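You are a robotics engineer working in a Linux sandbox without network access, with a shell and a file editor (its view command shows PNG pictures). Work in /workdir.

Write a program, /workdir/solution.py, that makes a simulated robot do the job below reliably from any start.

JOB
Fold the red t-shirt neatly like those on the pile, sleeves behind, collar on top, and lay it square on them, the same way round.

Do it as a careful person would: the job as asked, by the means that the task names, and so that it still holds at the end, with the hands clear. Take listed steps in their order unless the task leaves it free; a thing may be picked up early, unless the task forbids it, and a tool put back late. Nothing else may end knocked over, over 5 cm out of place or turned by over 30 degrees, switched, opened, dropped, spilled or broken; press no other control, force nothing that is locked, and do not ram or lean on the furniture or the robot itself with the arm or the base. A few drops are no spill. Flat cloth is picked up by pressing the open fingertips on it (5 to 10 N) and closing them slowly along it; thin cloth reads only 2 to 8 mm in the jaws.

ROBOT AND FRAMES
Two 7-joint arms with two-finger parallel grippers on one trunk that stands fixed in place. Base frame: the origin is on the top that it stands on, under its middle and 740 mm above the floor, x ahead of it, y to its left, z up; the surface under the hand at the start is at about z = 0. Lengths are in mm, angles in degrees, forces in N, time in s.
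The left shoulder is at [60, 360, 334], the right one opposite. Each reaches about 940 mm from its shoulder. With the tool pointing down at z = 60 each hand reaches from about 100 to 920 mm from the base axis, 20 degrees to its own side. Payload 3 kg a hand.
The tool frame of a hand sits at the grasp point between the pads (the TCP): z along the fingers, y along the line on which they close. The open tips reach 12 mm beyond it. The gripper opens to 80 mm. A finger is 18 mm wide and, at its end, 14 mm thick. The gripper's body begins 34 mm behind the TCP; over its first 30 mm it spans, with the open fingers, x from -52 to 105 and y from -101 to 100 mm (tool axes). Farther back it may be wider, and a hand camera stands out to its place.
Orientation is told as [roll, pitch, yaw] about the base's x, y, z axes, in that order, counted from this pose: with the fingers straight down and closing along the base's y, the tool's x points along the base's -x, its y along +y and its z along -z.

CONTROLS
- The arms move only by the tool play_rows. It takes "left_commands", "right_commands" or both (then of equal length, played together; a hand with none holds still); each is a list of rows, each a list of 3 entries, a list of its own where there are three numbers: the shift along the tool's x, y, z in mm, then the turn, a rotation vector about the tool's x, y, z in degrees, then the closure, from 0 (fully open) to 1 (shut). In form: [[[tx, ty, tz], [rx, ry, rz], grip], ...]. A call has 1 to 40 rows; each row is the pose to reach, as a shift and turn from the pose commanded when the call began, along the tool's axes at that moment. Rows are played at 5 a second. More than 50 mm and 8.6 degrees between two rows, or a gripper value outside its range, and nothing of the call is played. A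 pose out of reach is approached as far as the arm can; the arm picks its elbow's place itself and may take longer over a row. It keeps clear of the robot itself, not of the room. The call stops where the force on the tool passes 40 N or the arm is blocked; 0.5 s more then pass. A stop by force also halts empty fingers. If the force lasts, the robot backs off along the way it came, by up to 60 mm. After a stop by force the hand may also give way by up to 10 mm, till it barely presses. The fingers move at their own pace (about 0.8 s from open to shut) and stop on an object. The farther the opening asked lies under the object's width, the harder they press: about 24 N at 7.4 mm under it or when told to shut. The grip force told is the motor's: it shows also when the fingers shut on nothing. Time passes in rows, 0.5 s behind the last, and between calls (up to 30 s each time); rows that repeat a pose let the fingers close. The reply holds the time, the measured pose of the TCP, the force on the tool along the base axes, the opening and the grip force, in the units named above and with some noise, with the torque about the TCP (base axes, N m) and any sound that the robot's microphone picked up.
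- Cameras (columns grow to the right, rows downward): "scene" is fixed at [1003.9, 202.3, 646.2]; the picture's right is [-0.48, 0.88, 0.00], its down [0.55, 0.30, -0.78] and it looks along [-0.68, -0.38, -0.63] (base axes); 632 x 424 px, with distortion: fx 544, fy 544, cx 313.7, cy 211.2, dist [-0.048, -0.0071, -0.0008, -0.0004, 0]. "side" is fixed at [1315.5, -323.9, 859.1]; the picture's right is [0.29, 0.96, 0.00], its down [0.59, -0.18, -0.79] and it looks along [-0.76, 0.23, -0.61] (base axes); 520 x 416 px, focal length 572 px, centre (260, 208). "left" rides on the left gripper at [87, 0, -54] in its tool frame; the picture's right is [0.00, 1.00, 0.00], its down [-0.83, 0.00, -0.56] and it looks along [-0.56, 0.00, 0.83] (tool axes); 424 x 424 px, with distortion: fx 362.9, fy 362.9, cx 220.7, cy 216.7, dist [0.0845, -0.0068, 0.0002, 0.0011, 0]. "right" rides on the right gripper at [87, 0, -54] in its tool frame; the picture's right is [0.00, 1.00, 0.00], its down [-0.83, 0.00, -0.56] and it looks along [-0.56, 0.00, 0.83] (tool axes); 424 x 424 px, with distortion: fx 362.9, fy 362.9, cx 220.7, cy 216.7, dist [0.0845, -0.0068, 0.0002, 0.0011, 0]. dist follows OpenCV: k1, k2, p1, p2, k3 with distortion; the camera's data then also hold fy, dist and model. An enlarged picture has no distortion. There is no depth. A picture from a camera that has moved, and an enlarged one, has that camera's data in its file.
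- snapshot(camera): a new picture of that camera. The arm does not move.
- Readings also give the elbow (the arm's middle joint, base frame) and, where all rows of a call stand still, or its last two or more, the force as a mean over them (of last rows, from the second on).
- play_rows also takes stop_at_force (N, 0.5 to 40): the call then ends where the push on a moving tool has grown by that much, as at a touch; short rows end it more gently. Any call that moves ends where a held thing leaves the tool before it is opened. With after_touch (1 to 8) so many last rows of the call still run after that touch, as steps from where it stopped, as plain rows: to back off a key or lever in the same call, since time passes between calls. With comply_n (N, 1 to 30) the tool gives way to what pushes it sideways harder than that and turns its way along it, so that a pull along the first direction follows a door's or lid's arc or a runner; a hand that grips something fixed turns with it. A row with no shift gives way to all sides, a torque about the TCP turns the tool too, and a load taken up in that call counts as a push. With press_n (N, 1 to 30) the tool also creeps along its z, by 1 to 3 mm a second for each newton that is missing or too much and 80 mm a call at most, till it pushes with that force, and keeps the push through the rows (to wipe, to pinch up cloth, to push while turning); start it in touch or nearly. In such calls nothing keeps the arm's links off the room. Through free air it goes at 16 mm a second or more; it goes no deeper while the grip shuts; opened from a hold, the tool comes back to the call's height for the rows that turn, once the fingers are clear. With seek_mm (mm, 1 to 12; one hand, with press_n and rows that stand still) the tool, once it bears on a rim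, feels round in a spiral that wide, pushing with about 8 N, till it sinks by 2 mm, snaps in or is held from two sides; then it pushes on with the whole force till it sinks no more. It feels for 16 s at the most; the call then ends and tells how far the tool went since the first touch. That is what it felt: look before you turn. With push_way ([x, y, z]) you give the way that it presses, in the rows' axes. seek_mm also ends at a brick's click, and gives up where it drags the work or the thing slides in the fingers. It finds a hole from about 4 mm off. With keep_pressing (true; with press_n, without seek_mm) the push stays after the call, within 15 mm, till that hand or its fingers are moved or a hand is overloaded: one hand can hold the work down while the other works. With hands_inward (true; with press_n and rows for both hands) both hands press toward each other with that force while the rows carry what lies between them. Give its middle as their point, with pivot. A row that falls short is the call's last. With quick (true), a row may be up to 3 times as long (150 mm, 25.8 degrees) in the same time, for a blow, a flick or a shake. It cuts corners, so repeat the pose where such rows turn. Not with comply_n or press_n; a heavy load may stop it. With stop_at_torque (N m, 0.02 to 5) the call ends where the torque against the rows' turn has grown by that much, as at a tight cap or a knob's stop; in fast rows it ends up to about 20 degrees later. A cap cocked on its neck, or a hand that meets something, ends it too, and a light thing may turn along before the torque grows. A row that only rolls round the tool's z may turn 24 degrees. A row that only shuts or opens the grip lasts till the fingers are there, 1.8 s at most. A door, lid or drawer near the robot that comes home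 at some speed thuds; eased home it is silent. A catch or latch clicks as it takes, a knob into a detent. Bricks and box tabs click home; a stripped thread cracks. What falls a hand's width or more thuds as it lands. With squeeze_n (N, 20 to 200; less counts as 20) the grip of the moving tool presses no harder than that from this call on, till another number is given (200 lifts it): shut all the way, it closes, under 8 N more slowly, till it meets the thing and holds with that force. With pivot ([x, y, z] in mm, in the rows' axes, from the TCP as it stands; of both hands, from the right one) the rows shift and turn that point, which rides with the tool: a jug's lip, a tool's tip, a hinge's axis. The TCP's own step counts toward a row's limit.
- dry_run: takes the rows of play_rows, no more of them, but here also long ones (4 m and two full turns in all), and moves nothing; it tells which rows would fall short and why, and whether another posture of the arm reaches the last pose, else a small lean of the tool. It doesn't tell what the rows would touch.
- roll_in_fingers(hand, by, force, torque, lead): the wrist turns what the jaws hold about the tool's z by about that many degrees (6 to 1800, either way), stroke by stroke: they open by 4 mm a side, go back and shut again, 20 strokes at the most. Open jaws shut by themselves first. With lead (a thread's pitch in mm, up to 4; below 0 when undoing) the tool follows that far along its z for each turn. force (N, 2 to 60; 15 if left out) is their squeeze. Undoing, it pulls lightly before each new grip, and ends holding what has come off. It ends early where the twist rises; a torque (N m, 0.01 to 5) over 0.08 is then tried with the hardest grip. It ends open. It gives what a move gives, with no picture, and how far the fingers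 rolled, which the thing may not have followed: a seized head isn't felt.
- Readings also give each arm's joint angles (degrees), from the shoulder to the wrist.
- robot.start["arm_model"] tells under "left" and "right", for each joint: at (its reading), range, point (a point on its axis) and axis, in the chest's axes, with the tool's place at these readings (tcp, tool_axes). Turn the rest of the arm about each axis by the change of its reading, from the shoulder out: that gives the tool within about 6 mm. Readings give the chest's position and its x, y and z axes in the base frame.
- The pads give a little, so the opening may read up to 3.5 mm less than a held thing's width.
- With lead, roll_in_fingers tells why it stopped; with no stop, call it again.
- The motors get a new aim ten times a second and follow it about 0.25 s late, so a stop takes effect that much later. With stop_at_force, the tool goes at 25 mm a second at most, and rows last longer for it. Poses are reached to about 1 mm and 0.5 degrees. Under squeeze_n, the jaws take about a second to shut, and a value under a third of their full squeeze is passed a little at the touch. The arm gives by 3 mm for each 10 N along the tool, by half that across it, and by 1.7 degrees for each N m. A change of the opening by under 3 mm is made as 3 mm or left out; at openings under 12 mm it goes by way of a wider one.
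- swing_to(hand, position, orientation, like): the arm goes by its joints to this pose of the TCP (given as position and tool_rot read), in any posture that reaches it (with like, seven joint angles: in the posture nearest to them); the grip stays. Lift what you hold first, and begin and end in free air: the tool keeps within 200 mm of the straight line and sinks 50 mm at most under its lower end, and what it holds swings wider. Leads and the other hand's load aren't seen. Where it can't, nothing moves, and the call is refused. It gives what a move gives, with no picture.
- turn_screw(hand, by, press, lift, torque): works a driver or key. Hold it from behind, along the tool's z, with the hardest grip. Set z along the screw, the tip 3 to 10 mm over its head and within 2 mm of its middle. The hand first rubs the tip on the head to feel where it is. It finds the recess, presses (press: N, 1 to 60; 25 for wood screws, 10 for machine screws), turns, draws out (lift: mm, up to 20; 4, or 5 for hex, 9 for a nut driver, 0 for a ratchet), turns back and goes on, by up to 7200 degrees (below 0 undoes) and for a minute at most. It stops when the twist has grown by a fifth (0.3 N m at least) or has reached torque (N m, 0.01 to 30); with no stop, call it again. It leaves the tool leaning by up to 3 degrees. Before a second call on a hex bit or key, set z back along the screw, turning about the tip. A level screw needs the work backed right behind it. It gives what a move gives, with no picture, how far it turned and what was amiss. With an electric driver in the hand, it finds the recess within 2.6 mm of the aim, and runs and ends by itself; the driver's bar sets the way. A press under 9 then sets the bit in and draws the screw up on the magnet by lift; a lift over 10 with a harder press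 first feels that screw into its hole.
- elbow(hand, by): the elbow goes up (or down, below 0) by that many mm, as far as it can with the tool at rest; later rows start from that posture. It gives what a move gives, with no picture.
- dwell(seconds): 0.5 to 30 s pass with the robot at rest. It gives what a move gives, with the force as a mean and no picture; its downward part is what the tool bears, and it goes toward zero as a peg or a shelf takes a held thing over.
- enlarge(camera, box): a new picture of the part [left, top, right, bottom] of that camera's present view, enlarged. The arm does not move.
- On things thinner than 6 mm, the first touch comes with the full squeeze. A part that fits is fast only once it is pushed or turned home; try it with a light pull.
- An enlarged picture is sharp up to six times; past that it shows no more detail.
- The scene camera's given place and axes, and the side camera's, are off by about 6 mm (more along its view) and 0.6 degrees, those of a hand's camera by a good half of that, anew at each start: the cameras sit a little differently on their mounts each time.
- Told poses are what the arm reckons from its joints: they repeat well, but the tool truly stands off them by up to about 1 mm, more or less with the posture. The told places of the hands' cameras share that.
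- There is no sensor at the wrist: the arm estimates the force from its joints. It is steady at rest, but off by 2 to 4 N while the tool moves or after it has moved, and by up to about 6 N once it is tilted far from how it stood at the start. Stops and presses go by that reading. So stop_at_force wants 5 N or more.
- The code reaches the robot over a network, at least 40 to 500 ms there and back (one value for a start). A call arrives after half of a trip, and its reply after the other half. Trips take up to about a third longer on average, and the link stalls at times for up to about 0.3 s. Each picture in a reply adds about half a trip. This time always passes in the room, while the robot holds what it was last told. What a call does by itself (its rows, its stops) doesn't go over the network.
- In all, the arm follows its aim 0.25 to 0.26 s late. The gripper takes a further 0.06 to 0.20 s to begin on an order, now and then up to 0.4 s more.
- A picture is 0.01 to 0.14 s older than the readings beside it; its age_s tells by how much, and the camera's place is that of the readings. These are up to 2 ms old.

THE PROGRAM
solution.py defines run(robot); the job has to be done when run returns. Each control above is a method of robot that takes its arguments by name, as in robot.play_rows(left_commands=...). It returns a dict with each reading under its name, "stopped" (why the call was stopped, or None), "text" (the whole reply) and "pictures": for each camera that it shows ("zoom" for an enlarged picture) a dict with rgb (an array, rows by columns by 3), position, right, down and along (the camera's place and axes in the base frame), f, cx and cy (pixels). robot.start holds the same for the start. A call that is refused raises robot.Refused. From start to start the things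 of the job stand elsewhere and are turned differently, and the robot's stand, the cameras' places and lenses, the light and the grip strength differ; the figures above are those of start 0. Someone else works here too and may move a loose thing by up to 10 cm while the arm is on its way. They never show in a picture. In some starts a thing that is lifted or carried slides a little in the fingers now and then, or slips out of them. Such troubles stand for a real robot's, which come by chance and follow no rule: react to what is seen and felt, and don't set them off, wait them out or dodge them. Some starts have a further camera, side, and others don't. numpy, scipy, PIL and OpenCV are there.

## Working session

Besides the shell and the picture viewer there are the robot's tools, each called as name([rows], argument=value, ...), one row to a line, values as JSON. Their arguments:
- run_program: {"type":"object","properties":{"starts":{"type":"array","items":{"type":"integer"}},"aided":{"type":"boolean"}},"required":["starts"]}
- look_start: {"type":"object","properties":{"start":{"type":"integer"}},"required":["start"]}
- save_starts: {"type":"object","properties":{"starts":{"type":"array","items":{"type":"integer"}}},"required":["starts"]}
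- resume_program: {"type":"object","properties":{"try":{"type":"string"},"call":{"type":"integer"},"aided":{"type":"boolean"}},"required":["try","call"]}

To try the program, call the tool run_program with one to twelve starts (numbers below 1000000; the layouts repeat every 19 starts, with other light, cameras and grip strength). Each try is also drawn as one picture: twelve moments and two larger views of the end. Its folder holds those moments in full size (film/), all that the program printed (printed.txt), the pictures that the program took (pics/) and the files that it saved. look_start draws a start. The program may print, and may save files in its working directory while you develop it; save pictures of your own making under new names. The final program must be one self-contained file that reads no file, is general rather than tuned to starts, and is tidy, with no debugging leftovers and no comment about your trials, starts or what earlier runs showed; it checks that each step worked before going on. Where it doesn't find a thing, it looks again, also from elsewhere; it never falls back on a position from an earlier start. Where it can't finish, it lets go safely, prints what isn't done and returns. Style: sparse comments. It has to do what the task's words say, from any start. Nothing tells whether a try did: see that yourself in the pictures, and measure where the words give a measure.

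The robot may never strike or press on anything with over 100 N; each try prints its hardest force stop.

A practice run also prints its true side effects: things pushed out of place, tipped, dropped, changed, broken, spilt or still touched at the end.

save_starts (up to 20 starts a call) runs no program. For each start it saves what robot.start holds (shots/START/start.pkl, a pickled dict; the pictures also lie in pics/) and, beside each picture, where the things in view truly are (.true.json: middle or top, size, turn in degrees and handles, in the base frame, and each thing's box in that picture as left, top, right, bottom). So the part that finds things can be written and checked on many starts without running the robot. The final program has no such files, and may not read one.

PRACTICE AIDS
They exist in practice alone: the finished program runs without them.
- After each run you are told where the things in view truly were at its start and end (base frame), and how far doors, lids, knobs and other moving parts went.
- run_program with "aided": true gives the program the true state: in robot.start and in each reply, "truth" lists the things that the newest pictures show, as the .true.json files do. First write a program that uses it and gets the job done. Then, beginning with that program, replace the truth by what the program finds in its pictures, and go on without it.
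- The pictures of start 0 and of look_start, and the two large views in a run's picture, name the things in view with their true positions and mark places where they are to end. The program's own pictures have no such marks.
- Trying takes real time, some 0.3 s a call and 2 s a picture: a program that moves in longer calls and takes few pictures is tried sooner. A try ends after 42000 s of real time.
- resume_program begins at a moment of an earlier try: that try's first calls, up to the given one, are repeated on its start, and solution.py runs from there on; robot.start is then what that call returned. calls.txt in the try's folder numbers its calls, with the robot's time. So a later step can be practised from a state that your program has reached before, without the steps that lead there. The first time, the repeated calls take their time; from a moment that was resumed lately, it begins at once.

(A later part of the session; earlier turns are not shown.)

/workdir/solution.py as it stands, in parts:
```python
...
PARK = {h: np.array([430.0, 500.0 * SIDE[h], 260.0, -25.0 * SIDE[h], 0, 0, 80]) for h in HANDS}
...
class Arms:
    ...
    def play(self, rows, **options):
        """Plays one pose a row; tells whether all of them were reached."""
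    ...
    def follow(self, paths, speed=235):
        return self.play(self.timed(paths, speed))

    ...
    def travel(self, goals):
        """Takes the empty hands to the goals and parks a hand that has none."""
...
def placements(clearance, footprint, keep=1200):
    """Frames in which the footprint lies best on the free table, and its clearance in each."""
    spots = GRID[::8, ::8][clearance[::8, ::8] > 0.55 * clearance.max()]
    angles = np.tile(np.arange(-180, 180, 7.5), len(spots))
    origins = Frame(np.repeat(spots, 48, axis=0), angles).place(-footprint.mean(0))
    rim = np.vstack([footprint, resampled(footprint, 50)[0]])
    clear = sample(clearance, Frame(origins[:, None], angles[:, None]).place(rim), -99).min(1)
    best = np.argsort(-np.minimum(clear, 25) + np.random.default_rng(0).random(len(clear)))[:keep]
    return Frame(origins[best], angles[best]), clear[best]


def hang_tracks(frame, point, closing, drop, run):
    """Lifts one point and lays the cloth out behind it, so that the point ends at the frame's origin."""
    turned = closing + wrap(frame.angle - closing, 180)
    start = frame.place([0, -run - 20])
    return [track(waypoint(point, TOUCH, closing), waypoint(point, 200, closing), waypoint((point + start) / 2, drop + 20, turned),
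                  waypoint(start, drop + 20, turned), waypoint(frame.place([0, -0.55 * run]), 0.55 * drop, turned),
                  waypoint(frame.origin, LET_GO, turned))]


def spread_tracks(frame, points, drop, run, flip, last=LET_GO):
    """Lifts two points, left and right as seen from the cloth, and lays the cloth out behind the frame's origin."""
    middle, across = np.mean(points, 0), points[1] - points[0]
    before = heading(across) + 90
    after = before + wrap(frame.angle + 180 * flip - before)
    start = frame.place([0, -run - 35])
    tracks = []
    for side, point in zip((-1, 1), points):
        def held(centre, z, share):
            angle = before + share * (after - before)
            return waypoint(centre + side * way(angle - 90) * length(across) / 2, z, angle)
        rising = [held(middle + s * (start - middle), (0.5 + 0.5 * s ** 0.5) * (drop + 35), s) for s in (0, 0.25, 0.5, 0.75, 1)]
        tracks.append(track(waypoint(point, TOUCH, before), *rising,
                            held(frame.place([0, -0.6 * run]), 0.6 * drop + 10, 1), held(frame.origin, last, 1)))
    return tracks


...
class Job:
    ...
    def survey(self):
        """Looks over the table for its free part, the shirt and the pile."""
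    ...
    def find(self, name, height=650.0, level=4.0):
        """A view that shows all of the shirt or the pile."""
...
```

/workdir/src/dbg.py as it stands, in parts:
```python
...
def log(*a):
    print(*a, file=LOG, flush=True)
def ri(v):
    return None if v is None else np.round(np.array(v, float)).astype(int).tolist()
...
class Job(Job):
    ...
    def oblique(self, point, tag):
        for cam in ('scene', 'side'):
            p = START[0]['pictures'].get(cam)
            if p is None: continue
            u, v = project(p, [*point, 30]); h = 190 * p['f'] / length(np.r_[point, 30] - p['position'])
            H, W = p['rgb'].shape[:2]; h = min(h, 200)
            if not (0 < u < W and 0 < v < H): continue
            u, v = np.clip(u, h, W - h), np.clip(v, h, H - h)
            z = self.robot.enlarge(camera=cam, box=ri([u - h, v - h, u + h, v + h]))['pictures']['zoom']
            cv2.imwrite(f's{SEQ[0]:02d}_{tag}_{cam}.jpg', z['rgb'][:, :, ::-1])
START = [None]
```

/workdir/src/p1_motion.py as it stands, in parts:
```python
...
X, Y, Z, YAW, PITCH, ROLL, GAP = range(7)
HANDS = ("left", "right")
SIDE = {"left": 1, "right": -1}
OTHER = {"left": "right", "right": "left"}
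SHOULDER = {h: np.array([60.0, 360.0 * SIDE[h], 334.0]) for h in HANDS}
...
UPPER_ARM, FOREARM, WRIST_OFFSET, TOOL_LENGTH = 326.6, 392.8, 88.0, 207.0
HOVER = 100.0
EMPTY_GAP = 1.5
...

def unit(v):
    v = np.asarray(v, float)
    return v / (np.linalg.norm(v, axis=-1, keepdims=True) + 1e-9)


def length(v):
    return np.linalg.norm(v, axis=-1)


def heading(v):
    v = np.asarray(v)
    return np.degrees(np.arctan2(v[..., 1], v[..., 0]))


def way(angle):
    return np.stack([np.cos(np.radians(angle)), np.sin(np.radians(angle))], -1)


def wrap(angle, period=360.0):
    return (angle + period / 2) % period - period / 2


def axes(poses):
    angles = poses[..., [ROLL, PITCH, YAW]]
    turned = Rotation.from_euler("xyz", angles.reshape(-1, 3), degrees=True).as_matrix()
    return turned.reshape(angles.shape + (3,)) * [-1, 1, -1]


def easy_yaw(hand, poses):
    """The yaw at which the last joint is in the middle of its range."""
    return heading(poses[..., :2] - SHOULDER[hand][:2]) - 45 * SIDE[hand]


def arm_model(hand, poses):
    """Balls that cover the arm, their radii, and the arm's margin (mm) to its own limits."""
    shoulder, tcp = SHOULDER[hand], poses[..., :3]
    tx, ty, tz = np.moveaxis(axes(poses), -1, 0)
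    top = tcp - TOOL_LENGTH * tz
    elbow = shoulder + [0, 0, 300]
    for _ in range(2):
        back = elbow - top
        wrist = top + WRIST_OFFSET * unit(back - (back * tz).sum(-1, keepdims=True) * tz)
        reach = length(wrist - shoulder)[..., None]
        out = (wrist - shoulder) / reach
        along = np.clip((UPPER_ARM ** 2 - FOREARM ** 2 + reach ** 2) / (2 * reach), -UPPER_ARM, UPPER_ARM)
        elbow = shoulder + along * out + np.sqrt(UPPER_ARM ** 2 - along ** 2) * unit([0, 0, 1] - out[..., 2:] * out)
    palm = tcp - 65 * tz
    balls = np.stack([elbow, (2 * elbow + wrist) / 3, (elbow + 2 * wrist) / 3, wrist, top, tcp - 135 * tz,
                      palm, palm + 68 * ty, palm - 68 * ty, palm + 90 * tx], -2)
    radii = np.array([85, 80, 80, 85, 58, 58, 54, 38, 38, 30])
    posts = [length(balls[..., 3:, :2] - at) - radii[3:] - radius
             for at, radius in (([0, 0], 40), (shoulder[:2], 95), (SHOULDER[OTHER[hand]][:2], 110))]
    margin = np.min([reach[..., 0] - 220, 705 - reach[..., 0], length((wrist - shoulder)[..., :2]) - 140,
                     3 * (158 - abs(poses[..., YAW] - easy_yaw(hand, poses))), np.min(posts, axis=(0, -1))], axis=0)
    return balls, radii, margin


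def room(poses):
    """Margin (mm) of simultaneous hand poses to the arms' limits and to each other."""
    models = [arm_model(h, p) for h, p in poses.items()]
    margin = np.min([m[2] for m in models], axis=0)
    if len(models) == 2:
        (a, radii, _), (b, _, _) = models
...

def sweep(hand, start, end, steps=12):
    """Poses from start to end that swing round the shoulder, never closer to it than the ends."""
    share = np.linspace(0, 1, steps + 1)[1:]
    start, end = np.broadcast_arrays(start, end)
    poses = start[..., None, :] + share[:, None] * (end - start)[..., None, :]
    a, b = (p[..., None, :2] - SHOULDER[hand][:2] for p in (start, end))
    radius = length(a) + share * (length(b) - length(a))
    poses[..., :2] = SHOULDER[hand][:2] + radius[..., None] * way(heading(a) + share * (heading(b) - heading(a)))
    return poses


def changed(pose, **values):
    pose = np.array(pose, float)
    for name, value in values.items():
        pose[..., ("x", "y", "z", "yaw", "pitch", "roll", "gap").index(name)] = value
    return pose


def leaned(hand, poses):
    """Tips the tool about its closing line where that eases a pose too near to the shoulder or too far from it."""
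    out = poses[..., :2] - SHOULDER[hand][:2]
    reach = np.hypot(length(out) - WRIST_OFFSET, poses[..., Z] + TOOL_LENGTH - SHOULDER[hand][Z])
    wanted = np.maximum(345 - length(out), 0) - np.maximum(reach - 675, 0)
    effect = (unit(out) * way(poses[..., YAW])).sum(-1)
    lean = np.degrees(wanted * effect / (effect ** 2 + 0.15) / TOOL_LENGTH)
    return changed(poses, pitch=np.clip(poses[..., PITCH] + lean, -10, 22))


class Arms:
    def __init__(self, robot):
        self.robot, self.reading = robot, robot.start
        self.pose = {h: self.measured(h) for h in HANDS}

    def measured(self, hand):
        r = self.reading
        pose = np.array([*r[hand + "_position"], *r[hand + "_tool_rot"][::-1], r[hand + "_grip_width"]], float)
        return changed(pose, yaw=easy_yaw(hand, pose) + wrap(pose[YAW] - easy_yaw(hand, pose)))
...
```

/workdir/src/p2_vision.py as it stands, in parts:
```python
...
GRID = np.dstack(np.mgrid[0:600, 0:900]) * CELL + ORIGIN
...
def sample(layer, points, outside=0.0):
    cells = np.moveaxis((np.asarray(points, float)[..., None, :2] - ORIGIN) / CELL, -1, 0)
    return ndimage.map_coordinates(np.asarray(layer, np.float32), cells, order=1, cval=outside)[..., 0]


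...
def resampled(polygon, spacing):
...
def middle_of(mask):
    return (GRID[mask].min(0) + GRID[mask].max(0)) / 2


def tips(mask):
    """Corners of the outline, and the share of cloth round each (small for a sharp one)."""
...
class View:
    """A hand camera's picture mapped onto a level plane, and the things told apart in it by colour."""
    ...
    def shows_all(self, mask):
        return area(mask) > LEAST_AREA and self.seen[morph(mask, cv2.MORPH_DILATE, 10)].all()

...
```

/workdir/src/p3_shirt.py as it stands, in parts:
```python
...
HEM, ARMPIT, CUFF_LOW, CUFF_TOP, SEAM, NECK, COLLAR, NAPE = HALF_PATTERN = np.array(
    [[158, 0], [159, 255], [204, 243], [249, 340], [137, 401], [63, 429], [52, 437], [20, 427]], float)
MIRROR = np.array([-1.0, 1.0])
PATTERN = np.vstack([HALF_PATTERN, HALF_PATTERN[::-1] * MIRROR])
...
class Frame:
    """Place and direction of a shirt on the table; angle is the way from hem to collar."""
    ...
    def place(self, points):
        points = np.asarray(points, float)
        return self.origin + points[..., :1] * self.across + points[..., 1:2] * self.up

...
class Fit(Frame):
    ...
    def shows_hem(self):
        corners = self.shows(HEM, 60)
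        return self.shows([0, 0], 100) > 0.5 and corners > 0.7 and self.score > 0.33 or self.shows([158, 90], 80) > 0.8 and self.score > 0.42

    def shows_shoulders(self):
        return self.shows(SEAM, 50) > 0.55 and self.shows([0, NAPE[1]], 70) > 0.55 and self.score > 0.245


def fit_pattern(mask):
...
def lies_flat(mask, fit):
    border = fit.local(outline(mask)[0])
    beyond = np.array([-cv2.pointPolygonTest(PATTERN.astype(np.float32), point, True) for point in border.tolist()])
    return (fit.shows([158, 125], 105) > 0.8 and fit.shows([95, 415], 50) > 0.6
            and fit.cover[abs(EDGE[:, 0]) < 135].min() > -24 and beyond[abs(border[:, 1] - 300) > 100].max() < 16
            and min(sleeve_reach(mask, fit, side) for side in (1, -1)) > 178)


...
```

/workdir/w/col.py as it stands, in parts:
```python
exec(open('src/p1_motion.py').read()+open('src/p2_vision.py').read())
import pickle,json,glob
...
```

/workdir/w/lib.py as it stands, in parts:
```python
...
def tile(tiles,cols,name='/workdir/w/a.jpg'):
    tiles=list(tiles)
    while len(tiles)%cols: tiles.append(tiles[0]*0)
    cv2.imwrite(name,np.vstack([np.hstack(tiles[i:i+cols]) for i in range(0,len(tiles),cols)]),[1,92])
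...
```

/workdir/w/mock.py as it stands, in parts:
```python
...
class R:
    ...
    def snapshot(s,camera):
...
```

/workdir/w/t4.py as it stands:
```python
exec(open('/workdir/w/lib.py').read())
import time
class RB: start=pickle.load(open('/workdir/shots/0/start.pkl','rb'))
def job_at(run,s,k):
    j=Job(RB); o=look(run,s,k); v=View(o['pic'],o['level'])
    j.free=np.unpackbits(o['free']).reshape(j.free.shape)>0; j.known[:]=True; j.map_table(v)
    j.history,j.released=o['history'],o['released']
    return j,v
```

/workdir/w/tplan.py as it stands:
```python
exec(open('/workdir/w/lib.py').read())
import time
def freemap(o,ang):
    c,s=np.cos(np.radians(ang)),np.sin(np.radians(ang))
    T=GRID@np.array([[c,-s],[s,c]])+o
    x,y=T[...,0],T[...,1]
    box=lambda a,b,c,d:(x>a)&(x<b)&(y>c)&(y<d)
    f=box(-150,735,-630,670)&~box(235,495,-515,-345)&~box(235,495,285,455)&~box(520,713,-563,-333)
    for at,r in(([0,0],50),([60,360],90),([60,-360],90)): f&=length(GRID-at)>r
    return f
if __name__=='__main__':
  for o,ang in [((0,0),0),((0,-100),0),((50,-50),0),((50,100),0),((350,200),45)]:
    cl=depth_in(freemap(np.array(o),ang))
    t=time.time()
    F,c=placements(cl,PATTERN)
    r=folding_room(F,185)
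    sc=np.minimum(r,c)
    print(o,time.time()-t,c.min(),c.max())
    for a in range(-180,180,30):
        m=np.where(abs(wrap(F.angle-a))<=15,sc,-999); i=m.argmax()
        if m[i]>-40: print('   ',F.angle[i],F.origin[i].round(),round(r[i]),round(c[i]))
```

View /workdir/w/a.jpg

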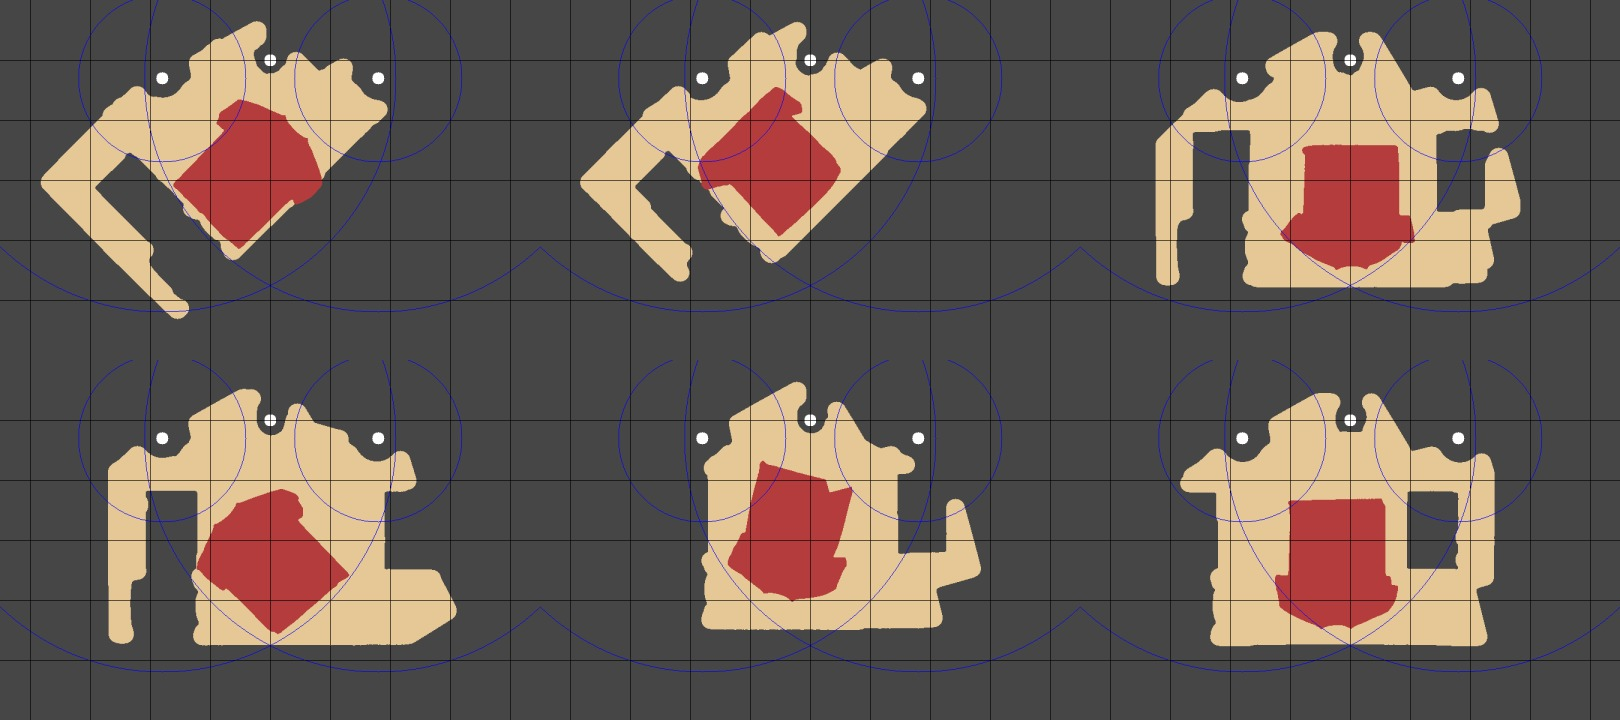

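```bash
cd /workdir; cat > w/t7.py <<'E'
exec(open('/workdir/w/lib.py').read())
import os
D=[]
for f in sorted(glob.glob('/workdir/runs/00[3-9]_start*/o*.pkl')):
    o=pickle.load(open(f,'rb'))
    t=o.get('truth')
    if not t or 'pic' not in o or t['lies_open']<0.45: continue
    v=View(o['pic'])
    if not v.shows_all(v.shirt): continue
    key=tuple(np.round(np.array(t['own_corners'])/6).ravel())
    if D and np.abs(np.array(D[-1]['t']['own_corners'])-t['own_corners']).max()<4: continue
    n=re.findall(r'\d+',f)
    c=middle_of(v.shirt)
    D.append(dict(name=f'{int(n[0])}/{n[1]}:{int(n[2])}',t=t,mask=np.packbits(v.shirt),motif=np.packbits(v.motif),file=f))
pickle.dump(D,open('/workdir/w/D.pkl','wb')); print(len(D))
E
python3 w/t7.py; cat > w/t8.py <<'E'
exec(open('/workdir/w/lib.py').read())
D=pickle.load(open('/workdir/w/D.pkl','rb'))
un=lambda m: np.unpackbits(m).reshape(600,900)>0
rows=[]
for d in D:
    m=un(d['mask']); fits=fit_pattern(m); f=fits[0]; t=d['t']; H=np.array(t['own_corners'])[:2,:2]; N=np.array(t['neck'])[:2]
    P=f.place([HEM,HEM*MIRROR]); eh=min(length(P-H).max(),length(P[::-1]-H).max()); en=length(f.place([0,427])-N)
    c,fu=tips(m); dt=[length(c-h).min() for h in H]
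    hem=next((g for g in fits if g.shows_hem()),None); top=next((g for g in fits if g.shows_shoulders()),None)
    def e(g):
        P=g.place([HEM,HEM*MIRROR]); return min(length(P-H).max(),length(P[::-1]-H).max())
    rows.append((f.score,f"{d['name']:8s} open{t['lies_open']:.2f} sc{f.score:.2f} eh{eh:4.0f} en{en:4.0f} span{length(H[0]-H[1]):4.0f} tips{dt[0]:3.0f},{dt[1]:3.0f}"+(f" HEM{e(hem):.0f}" if hem else '')+(f" TOP{length(top.place([0,427])-N):.0f}" if top else '')+(' FLAT' if lies_flat(m,f) else '')))
for r in sorted(rows): print(r[1])
E
time python3 w/t8.py
```

```text
84
6/7:7    open0.52 sc0.19 eh 192 en 149 span 233 tips160,  8
6/2:7    open0.55 sc0.21 eh 176 en 159 span 257 tips 95,  2
6/9:9    open0.62 sc0.21 eh 201 en  31 span  27 tips 10, 34
6/10:12  open0.45 sc0.22 eh 271 en 306 span 283 tips  7, 99
6/2:8    open0.54 sc0.22 eh 226 en 437 span 271 tips123, 16
6/3:15   open0.51 sc0.22 eh 430 en 381 span  86 tips 13, 26
5/4:7    open0.53 sc0.22 eh 308 en 358 span 214 tips 85,  2
6/0:8    open0.60 sc0.24 eh 306 en 255 span 226 tips 16, 67
6/6:12   open0.55 sc0.24 eh 308 en 417 span  96 tips 45, 44
6/10:8   open0.48 sc0.25 eh 290 en 130 span 225 tips142, 55
6/9:10   open0.53 sc0.25 eh 292 en  12 span 273 tips 12,103
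5/5:8    open0.55 sc0.26 eh  40 en 218 span 290 tips  8, 11
5/4:11   open0.65 sc0.26 eh 328 en 421 span 234 tips 14, 11
6/0:7    open0.49 sc0.26 eh 374 en   6 span 132 tips 88, 12 TOP6
6/8:13   open0.51 sc0.26 eh 316 en 436 span 110 tips 39, 38
6/11:8   open0.53 sc0.27 eh  75 en 105 span 222 tips 25, 12
5/7:7    open0.54 sc0.27 eh 340 en  20 span 313 tips 15,111
6/6:7    open0.52 sc0.27 eh 465 en   3 span 224 tips  3,151 TOP3
6/4:11   open0.50 sc0.27 eh 202 en  91 span  84 tips 27, 57
5/6:8    open0.57 sc0.28 eh 393 en   4 span 189 tips  2,128 TOP4
5/11:7   open0.54 sc0.28 eh 250 en 389 span 274 tips104, 13
6/11:11  open0.73 sc0.28 eh 417 en 318 span 231 tips256, 26
6/9:8    open0.46 sc0.28 eh 245 en  12 span  22 tips 15, 35
6/5:12   open0.54 sc0.28 eh 321 en 435 span 108 tips 43, 42
5/3:8    open0.55 sc0.29 eh 248 en   8 span 230 tips 14,116
6/11:10  open0.83 sc0.29 eh  79 en   3 span 245 tips 12, 27 TOP71
6/3:9    open0.80 sc0.30 eh  96 en   7 span 196 tips 27, 31 TOP7
5/0:6    open0.49 sc0.30 eh 338 en  18 span 227 tips 14,146 TOP18
6/9:12   open0.45 sc0.30 eh 295 en   6 span  46 tips  5, 39
6/3:14   open0.68 sc0.32 eh 119 en  32 span 175 tips 11, 17
6/10:11  open0.85 sc0.32 eh 148 en   9 span 217 tips 10,209 TOP9
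6/11:9   open0.71 sc0.32 eh 474 en 419 span 210 tips 35, 14
6/6:11   open0.72 sc0.33 eh 486 en 403 span 206 tips 46,  4
6/3:8    open0.58 sc0.34 eh 276 en   3 span 218 tips 22, 71
5/3:10   open0.62 sc0.34 eh 287 en   6 span 274 tips  2,135 TOP14
5/6:7    open0.59 sc0.34 eh 291 en   2 span 272 tips  4, 65
5/4:9    open0.83 sc0.35 eh  85 en   5 span 291 tips 20, 32 TOP5
6/8:12   open0.70 sc0.35 eh 119 en   7 span 185 tips 42,  8
5/1:8    open0.80 sc0.36 eh 156 en   3 span 304 tips 43, 21 TOP3
6/5:11   open0.74 sc0.38 eh 100 en   8 span 205 tips 39,  7
6/10:10  open0.81 sc0.38 eh  52 en 109 span 307 tips  6, 29
6/10:9   open0.57 sc0.39 eh 356 en  10 span 244 tips111, 38 TOP10
6/2:9    open0.66 sc0.40 eh 296 en   8 span 254 tips118,  5 TOP8
6/6:8    open0.83 sc0.40 eh   6 en 107 span 312 tips  4,  2 HEM6
6/4:10   open0.72 sc0.41 eh  93 en   3 span 210 tips 35,  8
5/5:11   open0.87 sc0.42 eh   6 en  51 span 326 tips  6,  7 HEM6
6/7:9    open0.64 sc0.42 eh 328 en   9 span 309 tips116,  4 TOP9
6/0:9    open0.91 sc0.43 eh  51 en  10 span 264 tips 15,  9 TOP10
6/1:8    open0.69 sc0.43 eh   7 en 226 span 309 tips  7,  4 HEM7
6/2:10   open0.91 sc0.43 eh  27 en  25 span 295 tips  4,  8 HEM27 TOP25 FLAT
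6/11:12  open0.89 sc0.44 eh  47 en   5 span 254 tips  6, 14 TOP5
6/1:13   open0.88 sc0.44 eh  19 en  68 span 317 tips  6,  8 HEM19
6/7:10   open0.86 sc0.44 eh  18 en  70 span 309 tips  2,  9
6/0:12   open0.90 sc0.44 eh  17 en  31 span 315 tips  4, 11 HEM17 TOP17
6/5:9    open0.66 sc0.44 eh 330 en   5 span 301 tips 14,102 TOP5
6/8:9    open0.77 sc0.44 eh  11 en 154 span 304 tips  1,  1 HEM11
6/7:12   open0.83 sc0.45 eh 118 en   8 span 195 tips 18, 44 TOP8
6/3:13   open0.88 sc0.46 eh  43 en   5 span 278 tips 11, 24 HEM43 TOP5 FLAT
5/4:10   open0.84 sc0.46 eh   7 en  60 span 307 tips  2,  4 HEM7
6/1:12   open0.93 sc0.47 eh  39 en  18 span 301 tips  2,  6 HEM39 TOP18
5/1:10   open0.95 sc0.47 eh  29 en  10 span 317 tips  7,  9 HEM29 TOP10 FLAT
6/1:11   open0.92 sc0.47 eh  34 en  16 span 310 tips  3,  5 HEM34 TOP16
5/0:10   open0.83 sc0.47 eh  18 en  93 span 321 tips 11, 10 HEM18
6/6:10   open0.90 sc0.47 eh  25 en   4 span 305 tips  8,  4 HEM25 TOP4 FLAT
5/0:7    open0.79 sc0.49 eh  14 en 147 span 316 tips 10, 11 HEM14
5/0:11   open0.93 sc0.49 eh  27 en   1 span 325 tips  9,  7 HEM27 TOP1 FLAT
5/1:11   open0.87 sc0.49 eh  11 en  93 span 324 tips  6,  3 HEM11
6/0:10   open0.84 sc0.49 eh   8 en 130 span 315 tips 13, 13 HEM8
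5/0:9    open0.92 sc0.49 eh  18 en   8 span 322 tips 10, 11 HEM18 TOP7
6/4:8    open0.72 sc0.50 eh  16 en 232 span 314 tips  6, 11 HEM16
5/6:9    open0.92 sc0.51 eh  10 en  17 span 325 tips  8,  2 HEM10
6/3:11   open0.91 sc0.51 eh  35 en  19 span 274 tips 10, 25 HEM35 TOP8
6/5:10   open0.93 sc0.51 eh  26 en   3 span 307 tips  8,  1 HEM26 TOP3 FLAT
5/6:10   open0.92 sc0.51 eh  11 en   5 span 317 tips  8,  4 HEM11 TOP5 FLAT
5/1:9    open0.89 sc0.52 eh   9 en  64 span 319 tips  4,  7 HEM9
5/5:9    open0.89 sc0.54 eh  11 en   5 span 297 tips  5,  5 HEM11
5/9:6    open0.92 sc0.55 eh  18 en  24 span 318 tips 12, 10 HEM18
6/4:9    open0.94 sc0.56 eh  17 en  12 span 306 tips  5,  7 HEM17 TOP12 FLAT
5/0:8    open0.91 sc0.56 eh  11 en   8 span 312 tips  6,  4 HEM11 TOP2 FLAT
6/8:11   open0.94 sc0.57 eh  18 en  11 span 311 tips  9,  9 HEM18 TOP11 FLAT
6/1:9    open0.93 sc0.58 eh  43 en   4 span 312 tips 10, 15 HEM43 TOP4
5/5:10   open0.93 sc0.60 eh  16 en   8 span 300 tips  3, 24 HEM16 TOP8 FLAT
6/2:11   open0.93 sc0.62 eh  12 en   7 span 301 tips  3,  2 HEM12 TOP7 FLAT
6/7:13   open0.93 sc0.67 eh   7 en   9 span 311 tips  5,  6 HEM7 TOP9
real	0m23.422s
user	0m23.520s
sys	0m0.171s
```

```bash
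cd /workdir; python3 - <<'E'
import re
s=open('src/p1_motion.py').read()
a=s.index('def axes(poses)'); b=s.index('def sweep(')
s=s[:a]+'''def axes(poses):
    angles = np.moveaxis(np.radians(poses[..., YAW:GAP]), -1, 0)
    (cy, cp, cr), (sy, sp, sr) = np.cos(angles), np.sin(angles)
    x = np.stack([-cy * cp, -sy * cp, sp], -1)
    y = np.stack([cy * sp * sr - sy * cr, sy * sp * sr + cy * cr, cp * sr], -1)
    return np.stack([x, y, np.cross(x, y)], -1)


def easy_yaw(hand, poses):
    """The yaw at which the last joint is in the middle of its range."""
    return heading(poses[..., :2] - SHOULDER[hand][:2]) - 45 * SIDE[hand]


def arm_model(hand, poses):
    """Centres of balls that cover the arm, and the arm's margins (mm) to its limits and to the robot's stand."""
    shoulder, tcp = SHOULDER[hand], poses[..., :3]
    tx, ty, tz = np.moveaxis(axes(poses), -1, 0)
    top = tcp - TOOL_LENGTH * tz
    elbow = shoulder + [0, 0, 300]
    for _ in range(2):
        back = elbow - top
        wrist = top + WRIST_OFFSET * unit(back - (back * tz).sum(-1, keepdims=True) * tz)
        reach = length(wrist - shoulder)[..., None]
        out = (wrist - shoulder) / reach
        along = np.clip((UPPER_ARM ** 2 - FOREARM ** 2 + reach ** 2) / (2 * reach), -UPPER_ARM, UPPER_ARM)
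        elbow = shoulder + along * out + np.sqrt(UPPER_ARM ** 2 - along ** 2) * unit([0, 0, 1] - out[..., 2:] * out)
    palm = tcp - 65 * tz
    balls = np.stack([elbow, (2 * elbow + wrist) / 3, (elbow + 2 * wrist) / 3, wrist, top, tcp - 135 * tz,
                      palm, palm + 68 * ty, palm - 68 * ty, palm + 90 * tx], -2)
    posts = [(length(balls[..., 3:, :2] - at) - BALL_RADII[3:]).min(-1) - radius
             for at, radius in (([0, 0], 40), (shoulder[:2], 95), (SHOULDER[OTHER[hand]][:2], 110))]
    aside, above = length((wrist - shoulder)[..., :2]), np.maximum((wrist - shoulder)[..., Z], 0)
    twist = abs(poses[..., YAW] - easy_yaw(hand, poses))
    return balls, np.stack([np.hypot(aside, above) - 220, aside - 140, 705 - reach[..., 0], 3 * (158 - twist), *posts], -1)


def margins(poses):
    balls, limits = zip(*(arm_model(h, p) for h, p in poses.items()))
    if len(balls) == 2:
        gaps = length(balls[0][..., :, None, :] - balls[1][..., None, :, :]) - BALL_RADII - BALL_RADII[:, None]
        limits += (gaps.min((-1, -2))[..., None] - 12,)
    return np.concatenate(limits, -1)


def room(poses):
    """Margin (mm) of simultaneous hand poses to the arms' limits and to each other."""
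    return margins(poses).min(-1)


'''+s[b:]
a=s.index('def leaned('); b=s.index('class Arms')
s=s[:a]+'''def leeway(poses):
    """Least and most change of yaw, pitch and roll that a hand holding cloth can afford; more high in the air."""
    air = np.clip((poses[..., Z:YAW] - 130) / 150, 0, 1)
    return [-12, -10, 0] - air * [12, 22, 32], [12, 22, 0] + air * [12, 10, 32]


def leaned(hand, poses):
    """Tips the tool where that eases a pose too near to the shoulder or too far from it."""
    out = poses[..., :2] - SHOULDER[hand][:2]
    reach = np.hypot(length(out) - WRIST_OFFSET, poses[..., Z] + TOOL_LENGTH - SHOULDER[hand][Z])
    wanted = np.maximum(345 - length(out), 0) * (poses[..., Z] < 300) - np.maximum(reach - 675, 0)
    low, high = (limit[..., 1:] for limit in leeway(poses))
    effect = way(poses[..., YAW] - heading(out))
    use = effect * high / high[..., :1]
    lean = np.degrees(wanted[..., None] * use / ((use * effect).sum(-1, keepdims=True) + 0.15) / TOOL_LENGTH)
    pitch, roll = np.moveaxis(np.clip(poses[..., PITCH:GAP] + lean, low, high), -1, 0)
    return changed(poses, pitch=pitch, roll=roll)


def eased(poses):
    """Tips and turns the tools, step by step, wherever that gives cramped arms more room."""
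    def strain(trial):
        turned = sum(((trial[h] - first[h]) ** 2).sum(-1) for h in trial)
        return (np.maximum(20 - margins(trial), 0) ** 2).sum(-1) + 0.3 * turned

    cramped = room(poses) < 15
    first = {h: p[cramped] for h, p in poses.items()}
    best, least = dict(first), strain(first)
    for step, hand, axis in itertools.product((12, -12, 10, -10, 6, -6, 3, -3) * bool(cramped.any()), poses, np.eye(3)):
        low, high = leeway(first[hand]) + first[hand][:, YAW:GAP] * [1, 0, 0]
        trial = best[hand].copy()
        trial[:, YAW:GAP] = np.clip(trial[:, YAW:GAP] + step * axis, low, high)
        cost = strain({**best, hand: trial})
        best[hand], least = np.where((cost < least)[:, None], trial, best[hand]), np.minimum(cost, least)
    poses = {h: p.copy() for h, p in poses.items()}
    for h in poses:
        poses[h][cramped] = best[h]
    return poses


'''+s[b:]
s=s.replace('HOVER = 100.0','BALL_RADII = np.array([85, 80, 80, 85, 58, 58, 54, 38, 38, 30])\nHOVER = 100.0')
s=s.replace('''    return np.linalg.norm(v, axis=-1)
''','''    return np.sqrt(np.einsum("...i,...i", v, v))
''')
s=s.replace('''def unit(v):
    v = np.asarray(v, float)
    return v / (np.linalg.norm(v, axis=-1, keepdims=True) + 1e-9)


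''','').replace('def heading(v)','''def unit(v):
    return v / (length(v)[..., None] + 1e-9)


def heading(v)''')
open('src/p1_motion.py','w').write(s)
E
cat > src/p4_plan.py <<'E'


# A track lists (x, y, z, heading of the closing line) from the pinch to the release and then the way off the cloth.
TOUCH, LET_GO, PILE_TOP = 14.0, 21.0, 42.0


def waypoint(xy, z, closing):
    xy = np.asarray(xy, float)
    return np.stack(np.broadcast_arrays(xy[..., 0], xy[..., 1], z, closing), -1)


def track(*waypoints, brush=16.0):
    waypoints = np.broadcast_arrays(*waypoints)
    onward = unit((waypoints[-1] - waypoints[-2]) * [1, 1, 0, 0])
    return np.stack([*waypoints, waypoints[-1] + brush * onward], -2)


def hand_choices(tracks):
    close = len(tracks) == 2 and length(tracks[0][..., :2] - tracks[1][..., :2]).min() < 200
    for hands in itertools.permutations(HANDS, len(tracks)):
        for turns in itertools.product((-90, 90), repeat=len(tracks)):
            poses, twist = {}, 0
            for hand, turn, path in zip(hands, turns, tracks):
                pose = np.concatenate([path + [0, 0, 0, turn], np.zeros(path.shape[:-1] + (3,))], -1)
                off = (pose[..., YAW] - easy_yaw(hand, pose)).mean(-1)
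                pose[..., YAW] += (wrap(off) - off)[..., None]
                poses[hand], twist = leaned(hand, changed(pose, pitch=-8 * close)), twist + abs(wrap(off))
            yield poses, 40 - twist / 20


def assign_hands(tracks):
    """The margin of the best way to share the tracks among the hands, and their poses."""
    def rated(poses, limit):
        return min(room(poses).min(), limit), poses, limit

    rough = sorted(itertools.starmap(rated, hand_choices(tracks)), key=lambda choice: -choice[0])
    fine = [rated(eased(poses), limit) for margin, poses, limit in rough[:3] if margin > rough[0][0] - 45]
    return max(fine, key=lambda choice: choice[0])[:2]


def best_room(tracks, fine=False):
    choices = list(hand_choices(tracks))
    rooms = np.array([np.minimum(room(poses).min(-1), limit) for poses, limit in choices])
    if fine:
        hopeful = (rooms > np.maximum(rooms.max(0) - 30, -90)) & (rooms.max(0) < 15) & (rooms >= np.sort(rooms, axis=0)[-3])
        for i, (poses, _) in enumerate(choices):
            rooms[i, hopeful[i]] = room(eased({h: p[hopeful[i]] for h, p in poses.items()})).min(-1)
    return rooms.max(0)


def pinch_room(frame, points, fine=False):
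    closing = frame.angle + heading(points[1] - points[0]) + 90
    return best_room([waypoint(frame.place(point), TOUCH, closing)[..., None, :] for point in points], fine)


def fold_track(frame, start, shift, last, steps, brush):
    rise = max(0.38 * length(shift), 30)
    closing = frame.angle + heading(shift) - 90
    return track(*(waypoint(frame.place(start + np.array(shift) * (1 - np.cos(t)) / 2),
                            TOUCH + (last - TOUCH) * t / np.pi + rise * np.sin(t), closing)
                   for t in np.linspace(0, np.pi, steps + 1)), brush=brush)


def folding_room(frame, fine=False):
    folds = [[((side * 143, 25), (-side * 110, 0)), ((side * 190, 337), (-side * 190, 0))] for side in (1, -1)]
    folds.append([((side * 68, 410), (0, -390)) for side in (1, -1)])
    return np.min([best_room([fold_track(frame, *move, LET_GO, 1, 20) for move in fold], fine) for fold in folds], axis=0)


def placements(clearance, footprint, keep=1200):
    """Frames in which the footprint lies best on the free table, and its clearance in each."""
    spots = GRID[::8, ::8][clearance[::8, ::8] > 0.55 * clearance.max()]
    angles = np.tile(np.arange(-180, 180, 7.5), len(spots))
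    origins = Frame(np.repeat(spots, 48, axis=0), angles).place(-footprint.mean(0))
    rim = np.vstack([footprint, resampled(footprint, 50)[0]])
    clear = sample(clearance, Frame(origins[:, None], angles[:, None]).place(rim), -99).min(1)
    best = np.argsort(-np.minimum(clear, 25) + np.random.default_rng(0).random(len(clear)))[:keep]
    return Frame(origins[best], angles[best]), clear[best]


def hang_tracks(frame, point, closing, drop, run, level=0.0):
    """Lifts one point and lays the cloth out behind it, so that the point ends at the frame's origin."""
    turned = closing + wrap(frame.angle - closing, 180)
    start = frame.place([0, -run - 20])
    return [track(waypoint(point, level + TOUCH, closing), waypoint(point, level + 200, closing), waypoint((point + start) / 2, drop + 20, turned),
                  waypoint(start, drop + 20, turned), waypoint(frame.place([0, -0.55 * run]), 0.55 * drop, turned),
                  waypoint(frame.origin, LET_GO, turned))]


def spread_tracks(frame, points, drop, run, flip, last=LET_GO):
    """Lifts two points, left and right as seen from the cloth, and lays the cloth out behind the frame's origin."""
    middle, across = np.mean(points, 0), points[1] - points[0]
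    before = heading(across) + 90
    after = before + wrap(frame.angle + 180 * flip - before)
    start = frame.place([0, -run - 25])
    tracks = []
    for side, point in zip((-1, 1), points):
        def held(centre, z, share):
            angle = before + share * (after - before)
            return waypoint(centre + side * way(angle - 90) * length(across)[..., None] / 2, z, angle)
        rising = [held(middle + s * (start - middle), (0.5 + 0.5 * s ** 0.5) * (drop + 35), s) for s in (0, 0.25, 0.5, 0.75, 1)]
        sinking = [held(frame.place([0, -back * run]), max(height * drop, last), 1) for back, height in ((0.6, 0.56), (0.2, 0.13), (0, 0))]
        tracks.append(track(waypoint(point, TOUCH, before), *rising, *sinking))
    return tracks
E
cat > w/t5.py <<'E'
exec(open('/workdir/w/t4.py').read())
for s,k in [(2,11),(0,12)]:
    j,v=job_at('006',s,k); t0=time.time()
    fr,cl=placements(j.clearance,[0,30]-np.clip(PATTERN,[-195,0],[195,999]),500); F=Frame(fr.place([0,30]),fr.angle+180)
    la0=folding_room(F); t1=time.time(); la=folding_room(F,True); print(t1-t0,time.time()-t1,cl.min())
    pts=np.array([fr.place([-140,0]),fr.place([140,0])])
    R=[]
    for run in (450,400,340):
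        tr=[t[:,5:] for t in spread_tracks(fr,pts,402,run,0)]; R+=[best_room(tr),best_room(tr,True)]
    R=np.array(R)
    for a in np.unique(fr.angle):
        i=np.where(fr.angle==a,np.min([cl,la,R[3]],0),-999).argmax()
        if min(cl[i],la[i])>-25: print(s,a,fr.origin[i].round(),'clear',round(cl[i]),'fold',round(la0[i]),round(la[i]),'lay',R[:,i].round())
E
python3 w/t5.py
```

```text
0.2601451873779297 3.129293441772461 14.231614
2 -60.0 [ 407. -252.] clear 15 fold -41 -13 lay [-13.  -2. -19.   5. -13.  16.]
2 -52.5 [ 438. -247.] clear 17 fold -26 16 lay [-40. -19. -29.   6. -13.  14.]
2 -45.0 [ 467. -223.] clear 24 fold -7 16 lay [-63. -16. -45.   8. -15.  17.]
2 -37.5 [ 475. -178.] clear 18 fold -5 9 lay [-85. -37. -67.   5. -25.  14.]
2 -30.0 [ 448. -195.] clear 17 fold -53 -24 lay [-66.  12. -29.   7. -42.  17.]
2 45.0 [435.  55.] clear 16 fold -54 -11 lay [-80.  -7. -53.  -7. -42.  16.]
2 52.5 [374.  63.] clear 20 fold -65 -24 lay [-111. -111.  -88.   13.  -48.    6.]
2 120.0 [233.  68.] clear 22 fold -49 -19 lay [-28.  -4. -27.  -4. -30.  -4.]
2 127.5 [218.  63.] clear 28 fold -38 -5 lay [-7. -3. -7. -3. -7. -0.]
2 135.0 [189.  55.] clear 21 fold -31 0 lay [-38.  -5. -38.  -5. -38.  -5.]
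2 142.5 [165.  10.] clear 23 fold -35 -18 lay [-37. -27. -37. -27. -37. -27.]
2 150.0 [144. -21.] clear 21 fold -40 -25 lay [-28. -28. -28. -28. -27. -26.]
2 157.5 [127. -22.] clear 20 fold -35 -24 lay [-25. -25. -26. -26. -26. -26.]
2 172.5 [ 92. -47.] clear 18 fold -46 -25 lay [-49. -49. -49. -49. -49. -49.]
0.3784012794494629 1.9556035995483398 25.082947
0 -180.0 [282. -20.] clear 67 fold 14 25 lay [27. 27. 30. 30. 33. 33.]
0 -172.5 [284.  23.] clear 43 fold 10 17 lay [24. 24. 28. 28. 32. 32.]
0 -165.0 [259. -46.] clear 68 fold 10 13 lay [26. 26. 27. 27. 27. 27.]
0 -157.5 [287. -50.] clear 40 fold 17 17 lay [20. 20. 23. 23. 23. 23.]
0 -150.0 [320. -67.] clear 32 fold 27 27 lay [ 3.  5. 22. 22. 27. 27.]
0 -142.5 [ 309. -130.] clear 65 fold 8 17 lay [18. 18. 25. 25. 29. 29.]
0 -135.0 [ 333. -143.] clear 63 fold 1 16 lay [10. 18. 22. 22. 28. 28.]
0 -127.5 [ 346. -135.] clear 47 fold -6 14 lay [-4. 16. 20. 20. 26. 26.]
0 -120.0 [ 329. -188.] clear 46 fold -19 -1 lay [19. 19. 25. 25. 29. 29.]
0 -112.5 [ 330. -157.] clear 49 fold -23 -1 lay [16. 16. 24. 24. 28. 28.]
0 -105.0 [ 366. -233.] clear 38 fold -38 -1 lay [22. 22. 22. 22. 22. 22.]
0 -97.5 [ 387. -192.] clear 71 fold -39 -1 lay [-10.  23.  -0.  21.  24.  24.]
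0 -90.0 [ 376. -178.] clear 58 fold -44 -21 lay [-80.  11. -59.  19. -21.  22.]
0 -82.5 [ 413. -176.] clear 55 fold -37 -1 lay [-65.  15. -45.  15. -13.  18.]
0 -75.0 [ 434. -201.] clear 64 fold -27 -1 lay [-28.  15.  -4.  24.  21.  21.]
0 -67.5 [ 454. -205.] clear 42 fold -18 8 lay [-18.  15.  27.  27.  31.  31.]
0 -60.0 [ 487. -188.] clear 46 fold -10 15 lay [ 4. 19. 13. 22. 34. 34.]
0 -52.5 [ 518. -151.] clear 63 fold -4 18 lay [-5. 15.  8. 25. 34. 34.]
0 -45.0 [ 563. -159.] clear 47 fold 10 20 lay [-10.  15.  22.  22.  35.  35.]
0 -37.5 [ 571. -162.] clear 33 fold 28 28 lay [-17.  15.  21.  21.  36.  36.]
0 -30.0 [ 592. -115.] clear 60 fold 19 19 lay [-44.  17.   6.  20.  37.  37.]
0 -22.5 [ 625. -114.] clear 44 fold 32 32 lay [-26.  16.  22.  22.  38.  38.]
0 -15.0 [ 637. -126.] clear 50 fold 9 21 lay [-32.  18. -22.  21.   1.  21.]
0 -7.5 [644. -41.] clear 63 fold 27 27 lay [-28.  21.   7.  22.  37.  37.]
0 0.0 [694. -20.] clear 32 fold 11 27 lay [-12.  20.  22.  22.  38.  38.]
0 7.5 [628.  81.] clear 42 fold 7 23 lay [-51.  21. -34.  21.  -3.  22.]
0 15.0 [653. 102.] clear 34 fold 28 28 lay [-4. 18.  7. 18. 30. 30.]
0 22.5 [561.  90.] clear 49 fold 8 13 lay [-88.   5. -42.  17.  14.  26.]
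0 30.0 [608.  27.] clear 42 fold 2 3 lay [-59.  22. -12.  22.  36.  36.]
0 37.5 [603.  74.] clear 34 fold 6 17 lay [-14.  23.  30.  30.  36.  36.]
0 45.0 [563. 119.] clear 37 fold 2 16 lay [-5. 22. 18. 18. 35. 35.]
0 52.5 [566. 111.] clear 47 fold -13 11 lay [-7. 15. 34. 34. 34. 34.]
0 60.0 [551. 100.] clear 49 fold -25 -2 lay [-33.  14.   4.  20.  29.  29.]
0 67.5 [470. 133.] clear 66 fold -29 -1 lay [-63.  11. -19.  17.  18.  18.]
0 75.0 [450. 113.] clear 45 fold -38 -1 lay [-70.  13. -49.  19. -23.  24.]
0 82.5 [413. 120.] clear 49 fold -42 -1 lay [-71.  14. -68.  16. -44.  19.]
0 90.0 [376. 154.] clear 82 fold -43 -22 lay [-78.   6. -71.  16. -37.  19.]
0 97.5 [387. 136.] clear 65 fold -33 -1 lay [-18.  19. -18.  24.  -6.  19.]
0 105.0 [430. 177.] clear 59 fold -33 -1 lay [-4. 13. 15. 22. 24. 24.]
0 112.5 [362. 149.] clear 52 fold -22 -1 lay [ 3. 19. 19. 19. 26. 26.]
0 120.0 [313. 132.] clear 52 fold -28 9 lay [14. 20. 23. 23. 28. 28.]
0 127.5 [282. 111.] clear 58 fold 0 10 lay [17. 17. 21. 21. 21. 21.]
0 135.0 [301.  71.] clear 50 fold 16 16 lay [-6. 15. 20. 20. 27. 27.]
0 142.5 [261.  58.] clear 54 fold 8 20 lay [18. 18. 21. 21. 21. 21.]
0 150.0 [288.  43.] clear 58 fold 30 30 lay [16. 16. 24. 24. 28. 28.]
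0 157.5 [319.  26.] clear 42 fold 27 27 lay [ 5. 15. 22. 22. 28. 28.]
0 165.0 [307.   6.] clear 43 fold 29 29 lay [18. 18. 25. 25. 29. 29.]
0 172.5 [300.   1.] clear 47 fold 30 30 lay [24. 24. 28. 28. 33. 33.]
```

```bash
cd /workdir; sed -i 's/closing = frame.angle + heading(points\[1\] - points\[0\]) + 90/closing = frame.angle + heading(points[1] - points[0])/' src/p4_plan.py
cat > src/exp.py <<'E'

def run(robot):
    try:
        go(robot)
    except BaseException:
        log(' !! ' + traceback.format_exc())

def eye(h, spot, yaw, height):
    p = changed(PARK[h], yaw=yaw, pitch=34)
    p[:3] = [*spot, height] - axes(p) @ [87, 0, -54]
    return p

def go(robot):
    s = int(os.getcwd().split('start')[-1])
    START[0] = robot.start
    job = Job(robot); arms = job.arms
    pics = []
    for turn in (-70, 70):
        arms.travel({h: eye(h, [430, 260 * SIDE[h]], (turn - 60) * SIDE[h], 620) for h in HANDS})
        pics.append({h: job.robot.snapshot(camera=h)['pictures'][h] for h in HANDS})
    pickle.dump(pics, open('calib.pkl', 'wb'))
    job.survey()
    job.find('pile', 480, 34)
    frames = {2: [([467, -223], -45), ([189, 55], 135)], 10: [([438, -247], -52.5), ([218, 63], 127.5)], 18: [([475, -178], -37.5), ([435, 55], 45)],
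              21: [([407, -252], -60), ([165, 10], 142.5)], 0: [([282, -20], 180), ([694, -20], 0)], 19: [([454, -205], -67.5), ([387, 136], 97.5)]}
    for o, a in frames.get(s, []):
        fr = Frame(o, a); F = Frame(fr.place([0, 30]), a + 180)
        moves = {'lay': spread_tracks(fr, fr.place([[-140, -60], [140, -60]]), 402, 400 if s % 19 else 450, 0)}
        folds = [[((side * 143, 25), (-side * 110, 0)), ((side * 190, 337), (-side * 190, 0))] for side in (1, -1)] + [[((side * 68, 410), (0, -390)) for side in (1, -1)]]
        for i, fold in enumerate(folds): moves[f'fold{i}'] = [fold_track(F, *m, LET_GO, 8, 20) for m in fold]
        for name, tracks in moves.items():
            margin, paths = assign_hands(tracks)
            paths = {h: changed(p, z=np.maximum(p[:, Z], 92)) for h, p in paths.items()}
            log('>>', o, a, name, round(margin), ri(room(paths)), ri(margins(paths).argmin(-1)))
            arms.travel({h: p[0] for h, p in paths.items()})
            log('   follow', arms.follow({h: p[1:] for h, p in paths.items()}))
    if s not in frames:
        view = job.find('shirt', 520)
        c = GRID[view.shirt].mean(0)
        n, step = {3: (3, 16), 4: (5, 16), 5: (7, 16), 11: (5, 26), 12: (4, 10), 1: (10, 20)}[s]
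        p = np.array([*c, 110, 90, 0, 0, 80.])
        arms.travel({'right': p})
        arms.follow({'right': [changed(p, z=42)]}, 100)
        for i in range(5):
            arms.play({'right': [arms.pose['right']] * 4}, press_n=n)
            if arms.reading['right_ft_force'][Z] > n * .6: break
        a = arms.pose['right']; b = a + [-110, -60, 0, -70, 0, 0, 0]
        arms.play({'right': np.linspace(a, b, max(10, int(220 / step)))[1:]}, press_n=n)
        job.places['shirt'] = b[:2]
        job.find('shirt', 520)
E
cat src/p*.py src/dbg.py src/exp.py > solution.py; time python3 w/mock.py 2 | cut -c1-200; python3 w/mock.py 3 | tail -3
```

```text
== look 1 survey call8
== look 2 survey call10
== look 3 survey call12
== look 4 pile call14
>> [467, -223] -45 lay 9 [31, 53, 24, 26, 20, 9, 55, 30, 32, 33] [7, 7, 12, 12, 11, 11, 7, 7, 7, 7]
   follow True
>> [467, -223] -45 fold0 34 [90, 89, 87, 85, 86, 91, 97, 102, 96, 83] [7, 7, 7, 7, 7, 7, 7, 11, 11, 11]
   follow True
>> [467, -223] -45 fold1 17 [18, 22, 18, 22, 34, 57, 62, 63, 64, 64] [13, 11, 11, 11, 11, 11, 14, 14, 14, 14]
   follow True
>> [467, -223] -45 fold2 17 [16, 30, 24, 20, 22, 21, 24, 34, 34, 34] [0, 0, 7, 7, 14, 7, 7, 14, 14, 14]
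   follow True
>> [189, 55] 135 lay -5 [23, 15, 26, 24, 21, 28, 49, 31, 0, -5] [4, 4, 5, 5, 5, 9, 14, 0, 4, 4]
   follow True
>> [189, 55] 135 fold0 8 [-2, -3, 7, 6, 12, 10, 7, 11, 12, 9] [0, 0, 0, 14, 14, 14, 14, 14, 14, 14]
   follow True
>> [189, 55] 135 fold1 33 [33, 33, 33, 33, 33, 33, 33, 34, 34, 34] [0, 0, 0, 0, 0, 0, 0, 0, 0, 0]
   follow True
>> [189, 55] 135 fold2 0 [32, 25, 23, 19, 15, 22, 20, 16, 5, -6] [0, 0, 0, 0, 0, 0, 0, 7, 7, 7]
   follow True
   follow True
== look 5 shirt call16
== look 6 shirt call23
== look 6 shirt call23
real	0m2.891s
user	0m2.750s
sys	0m0.250s
```

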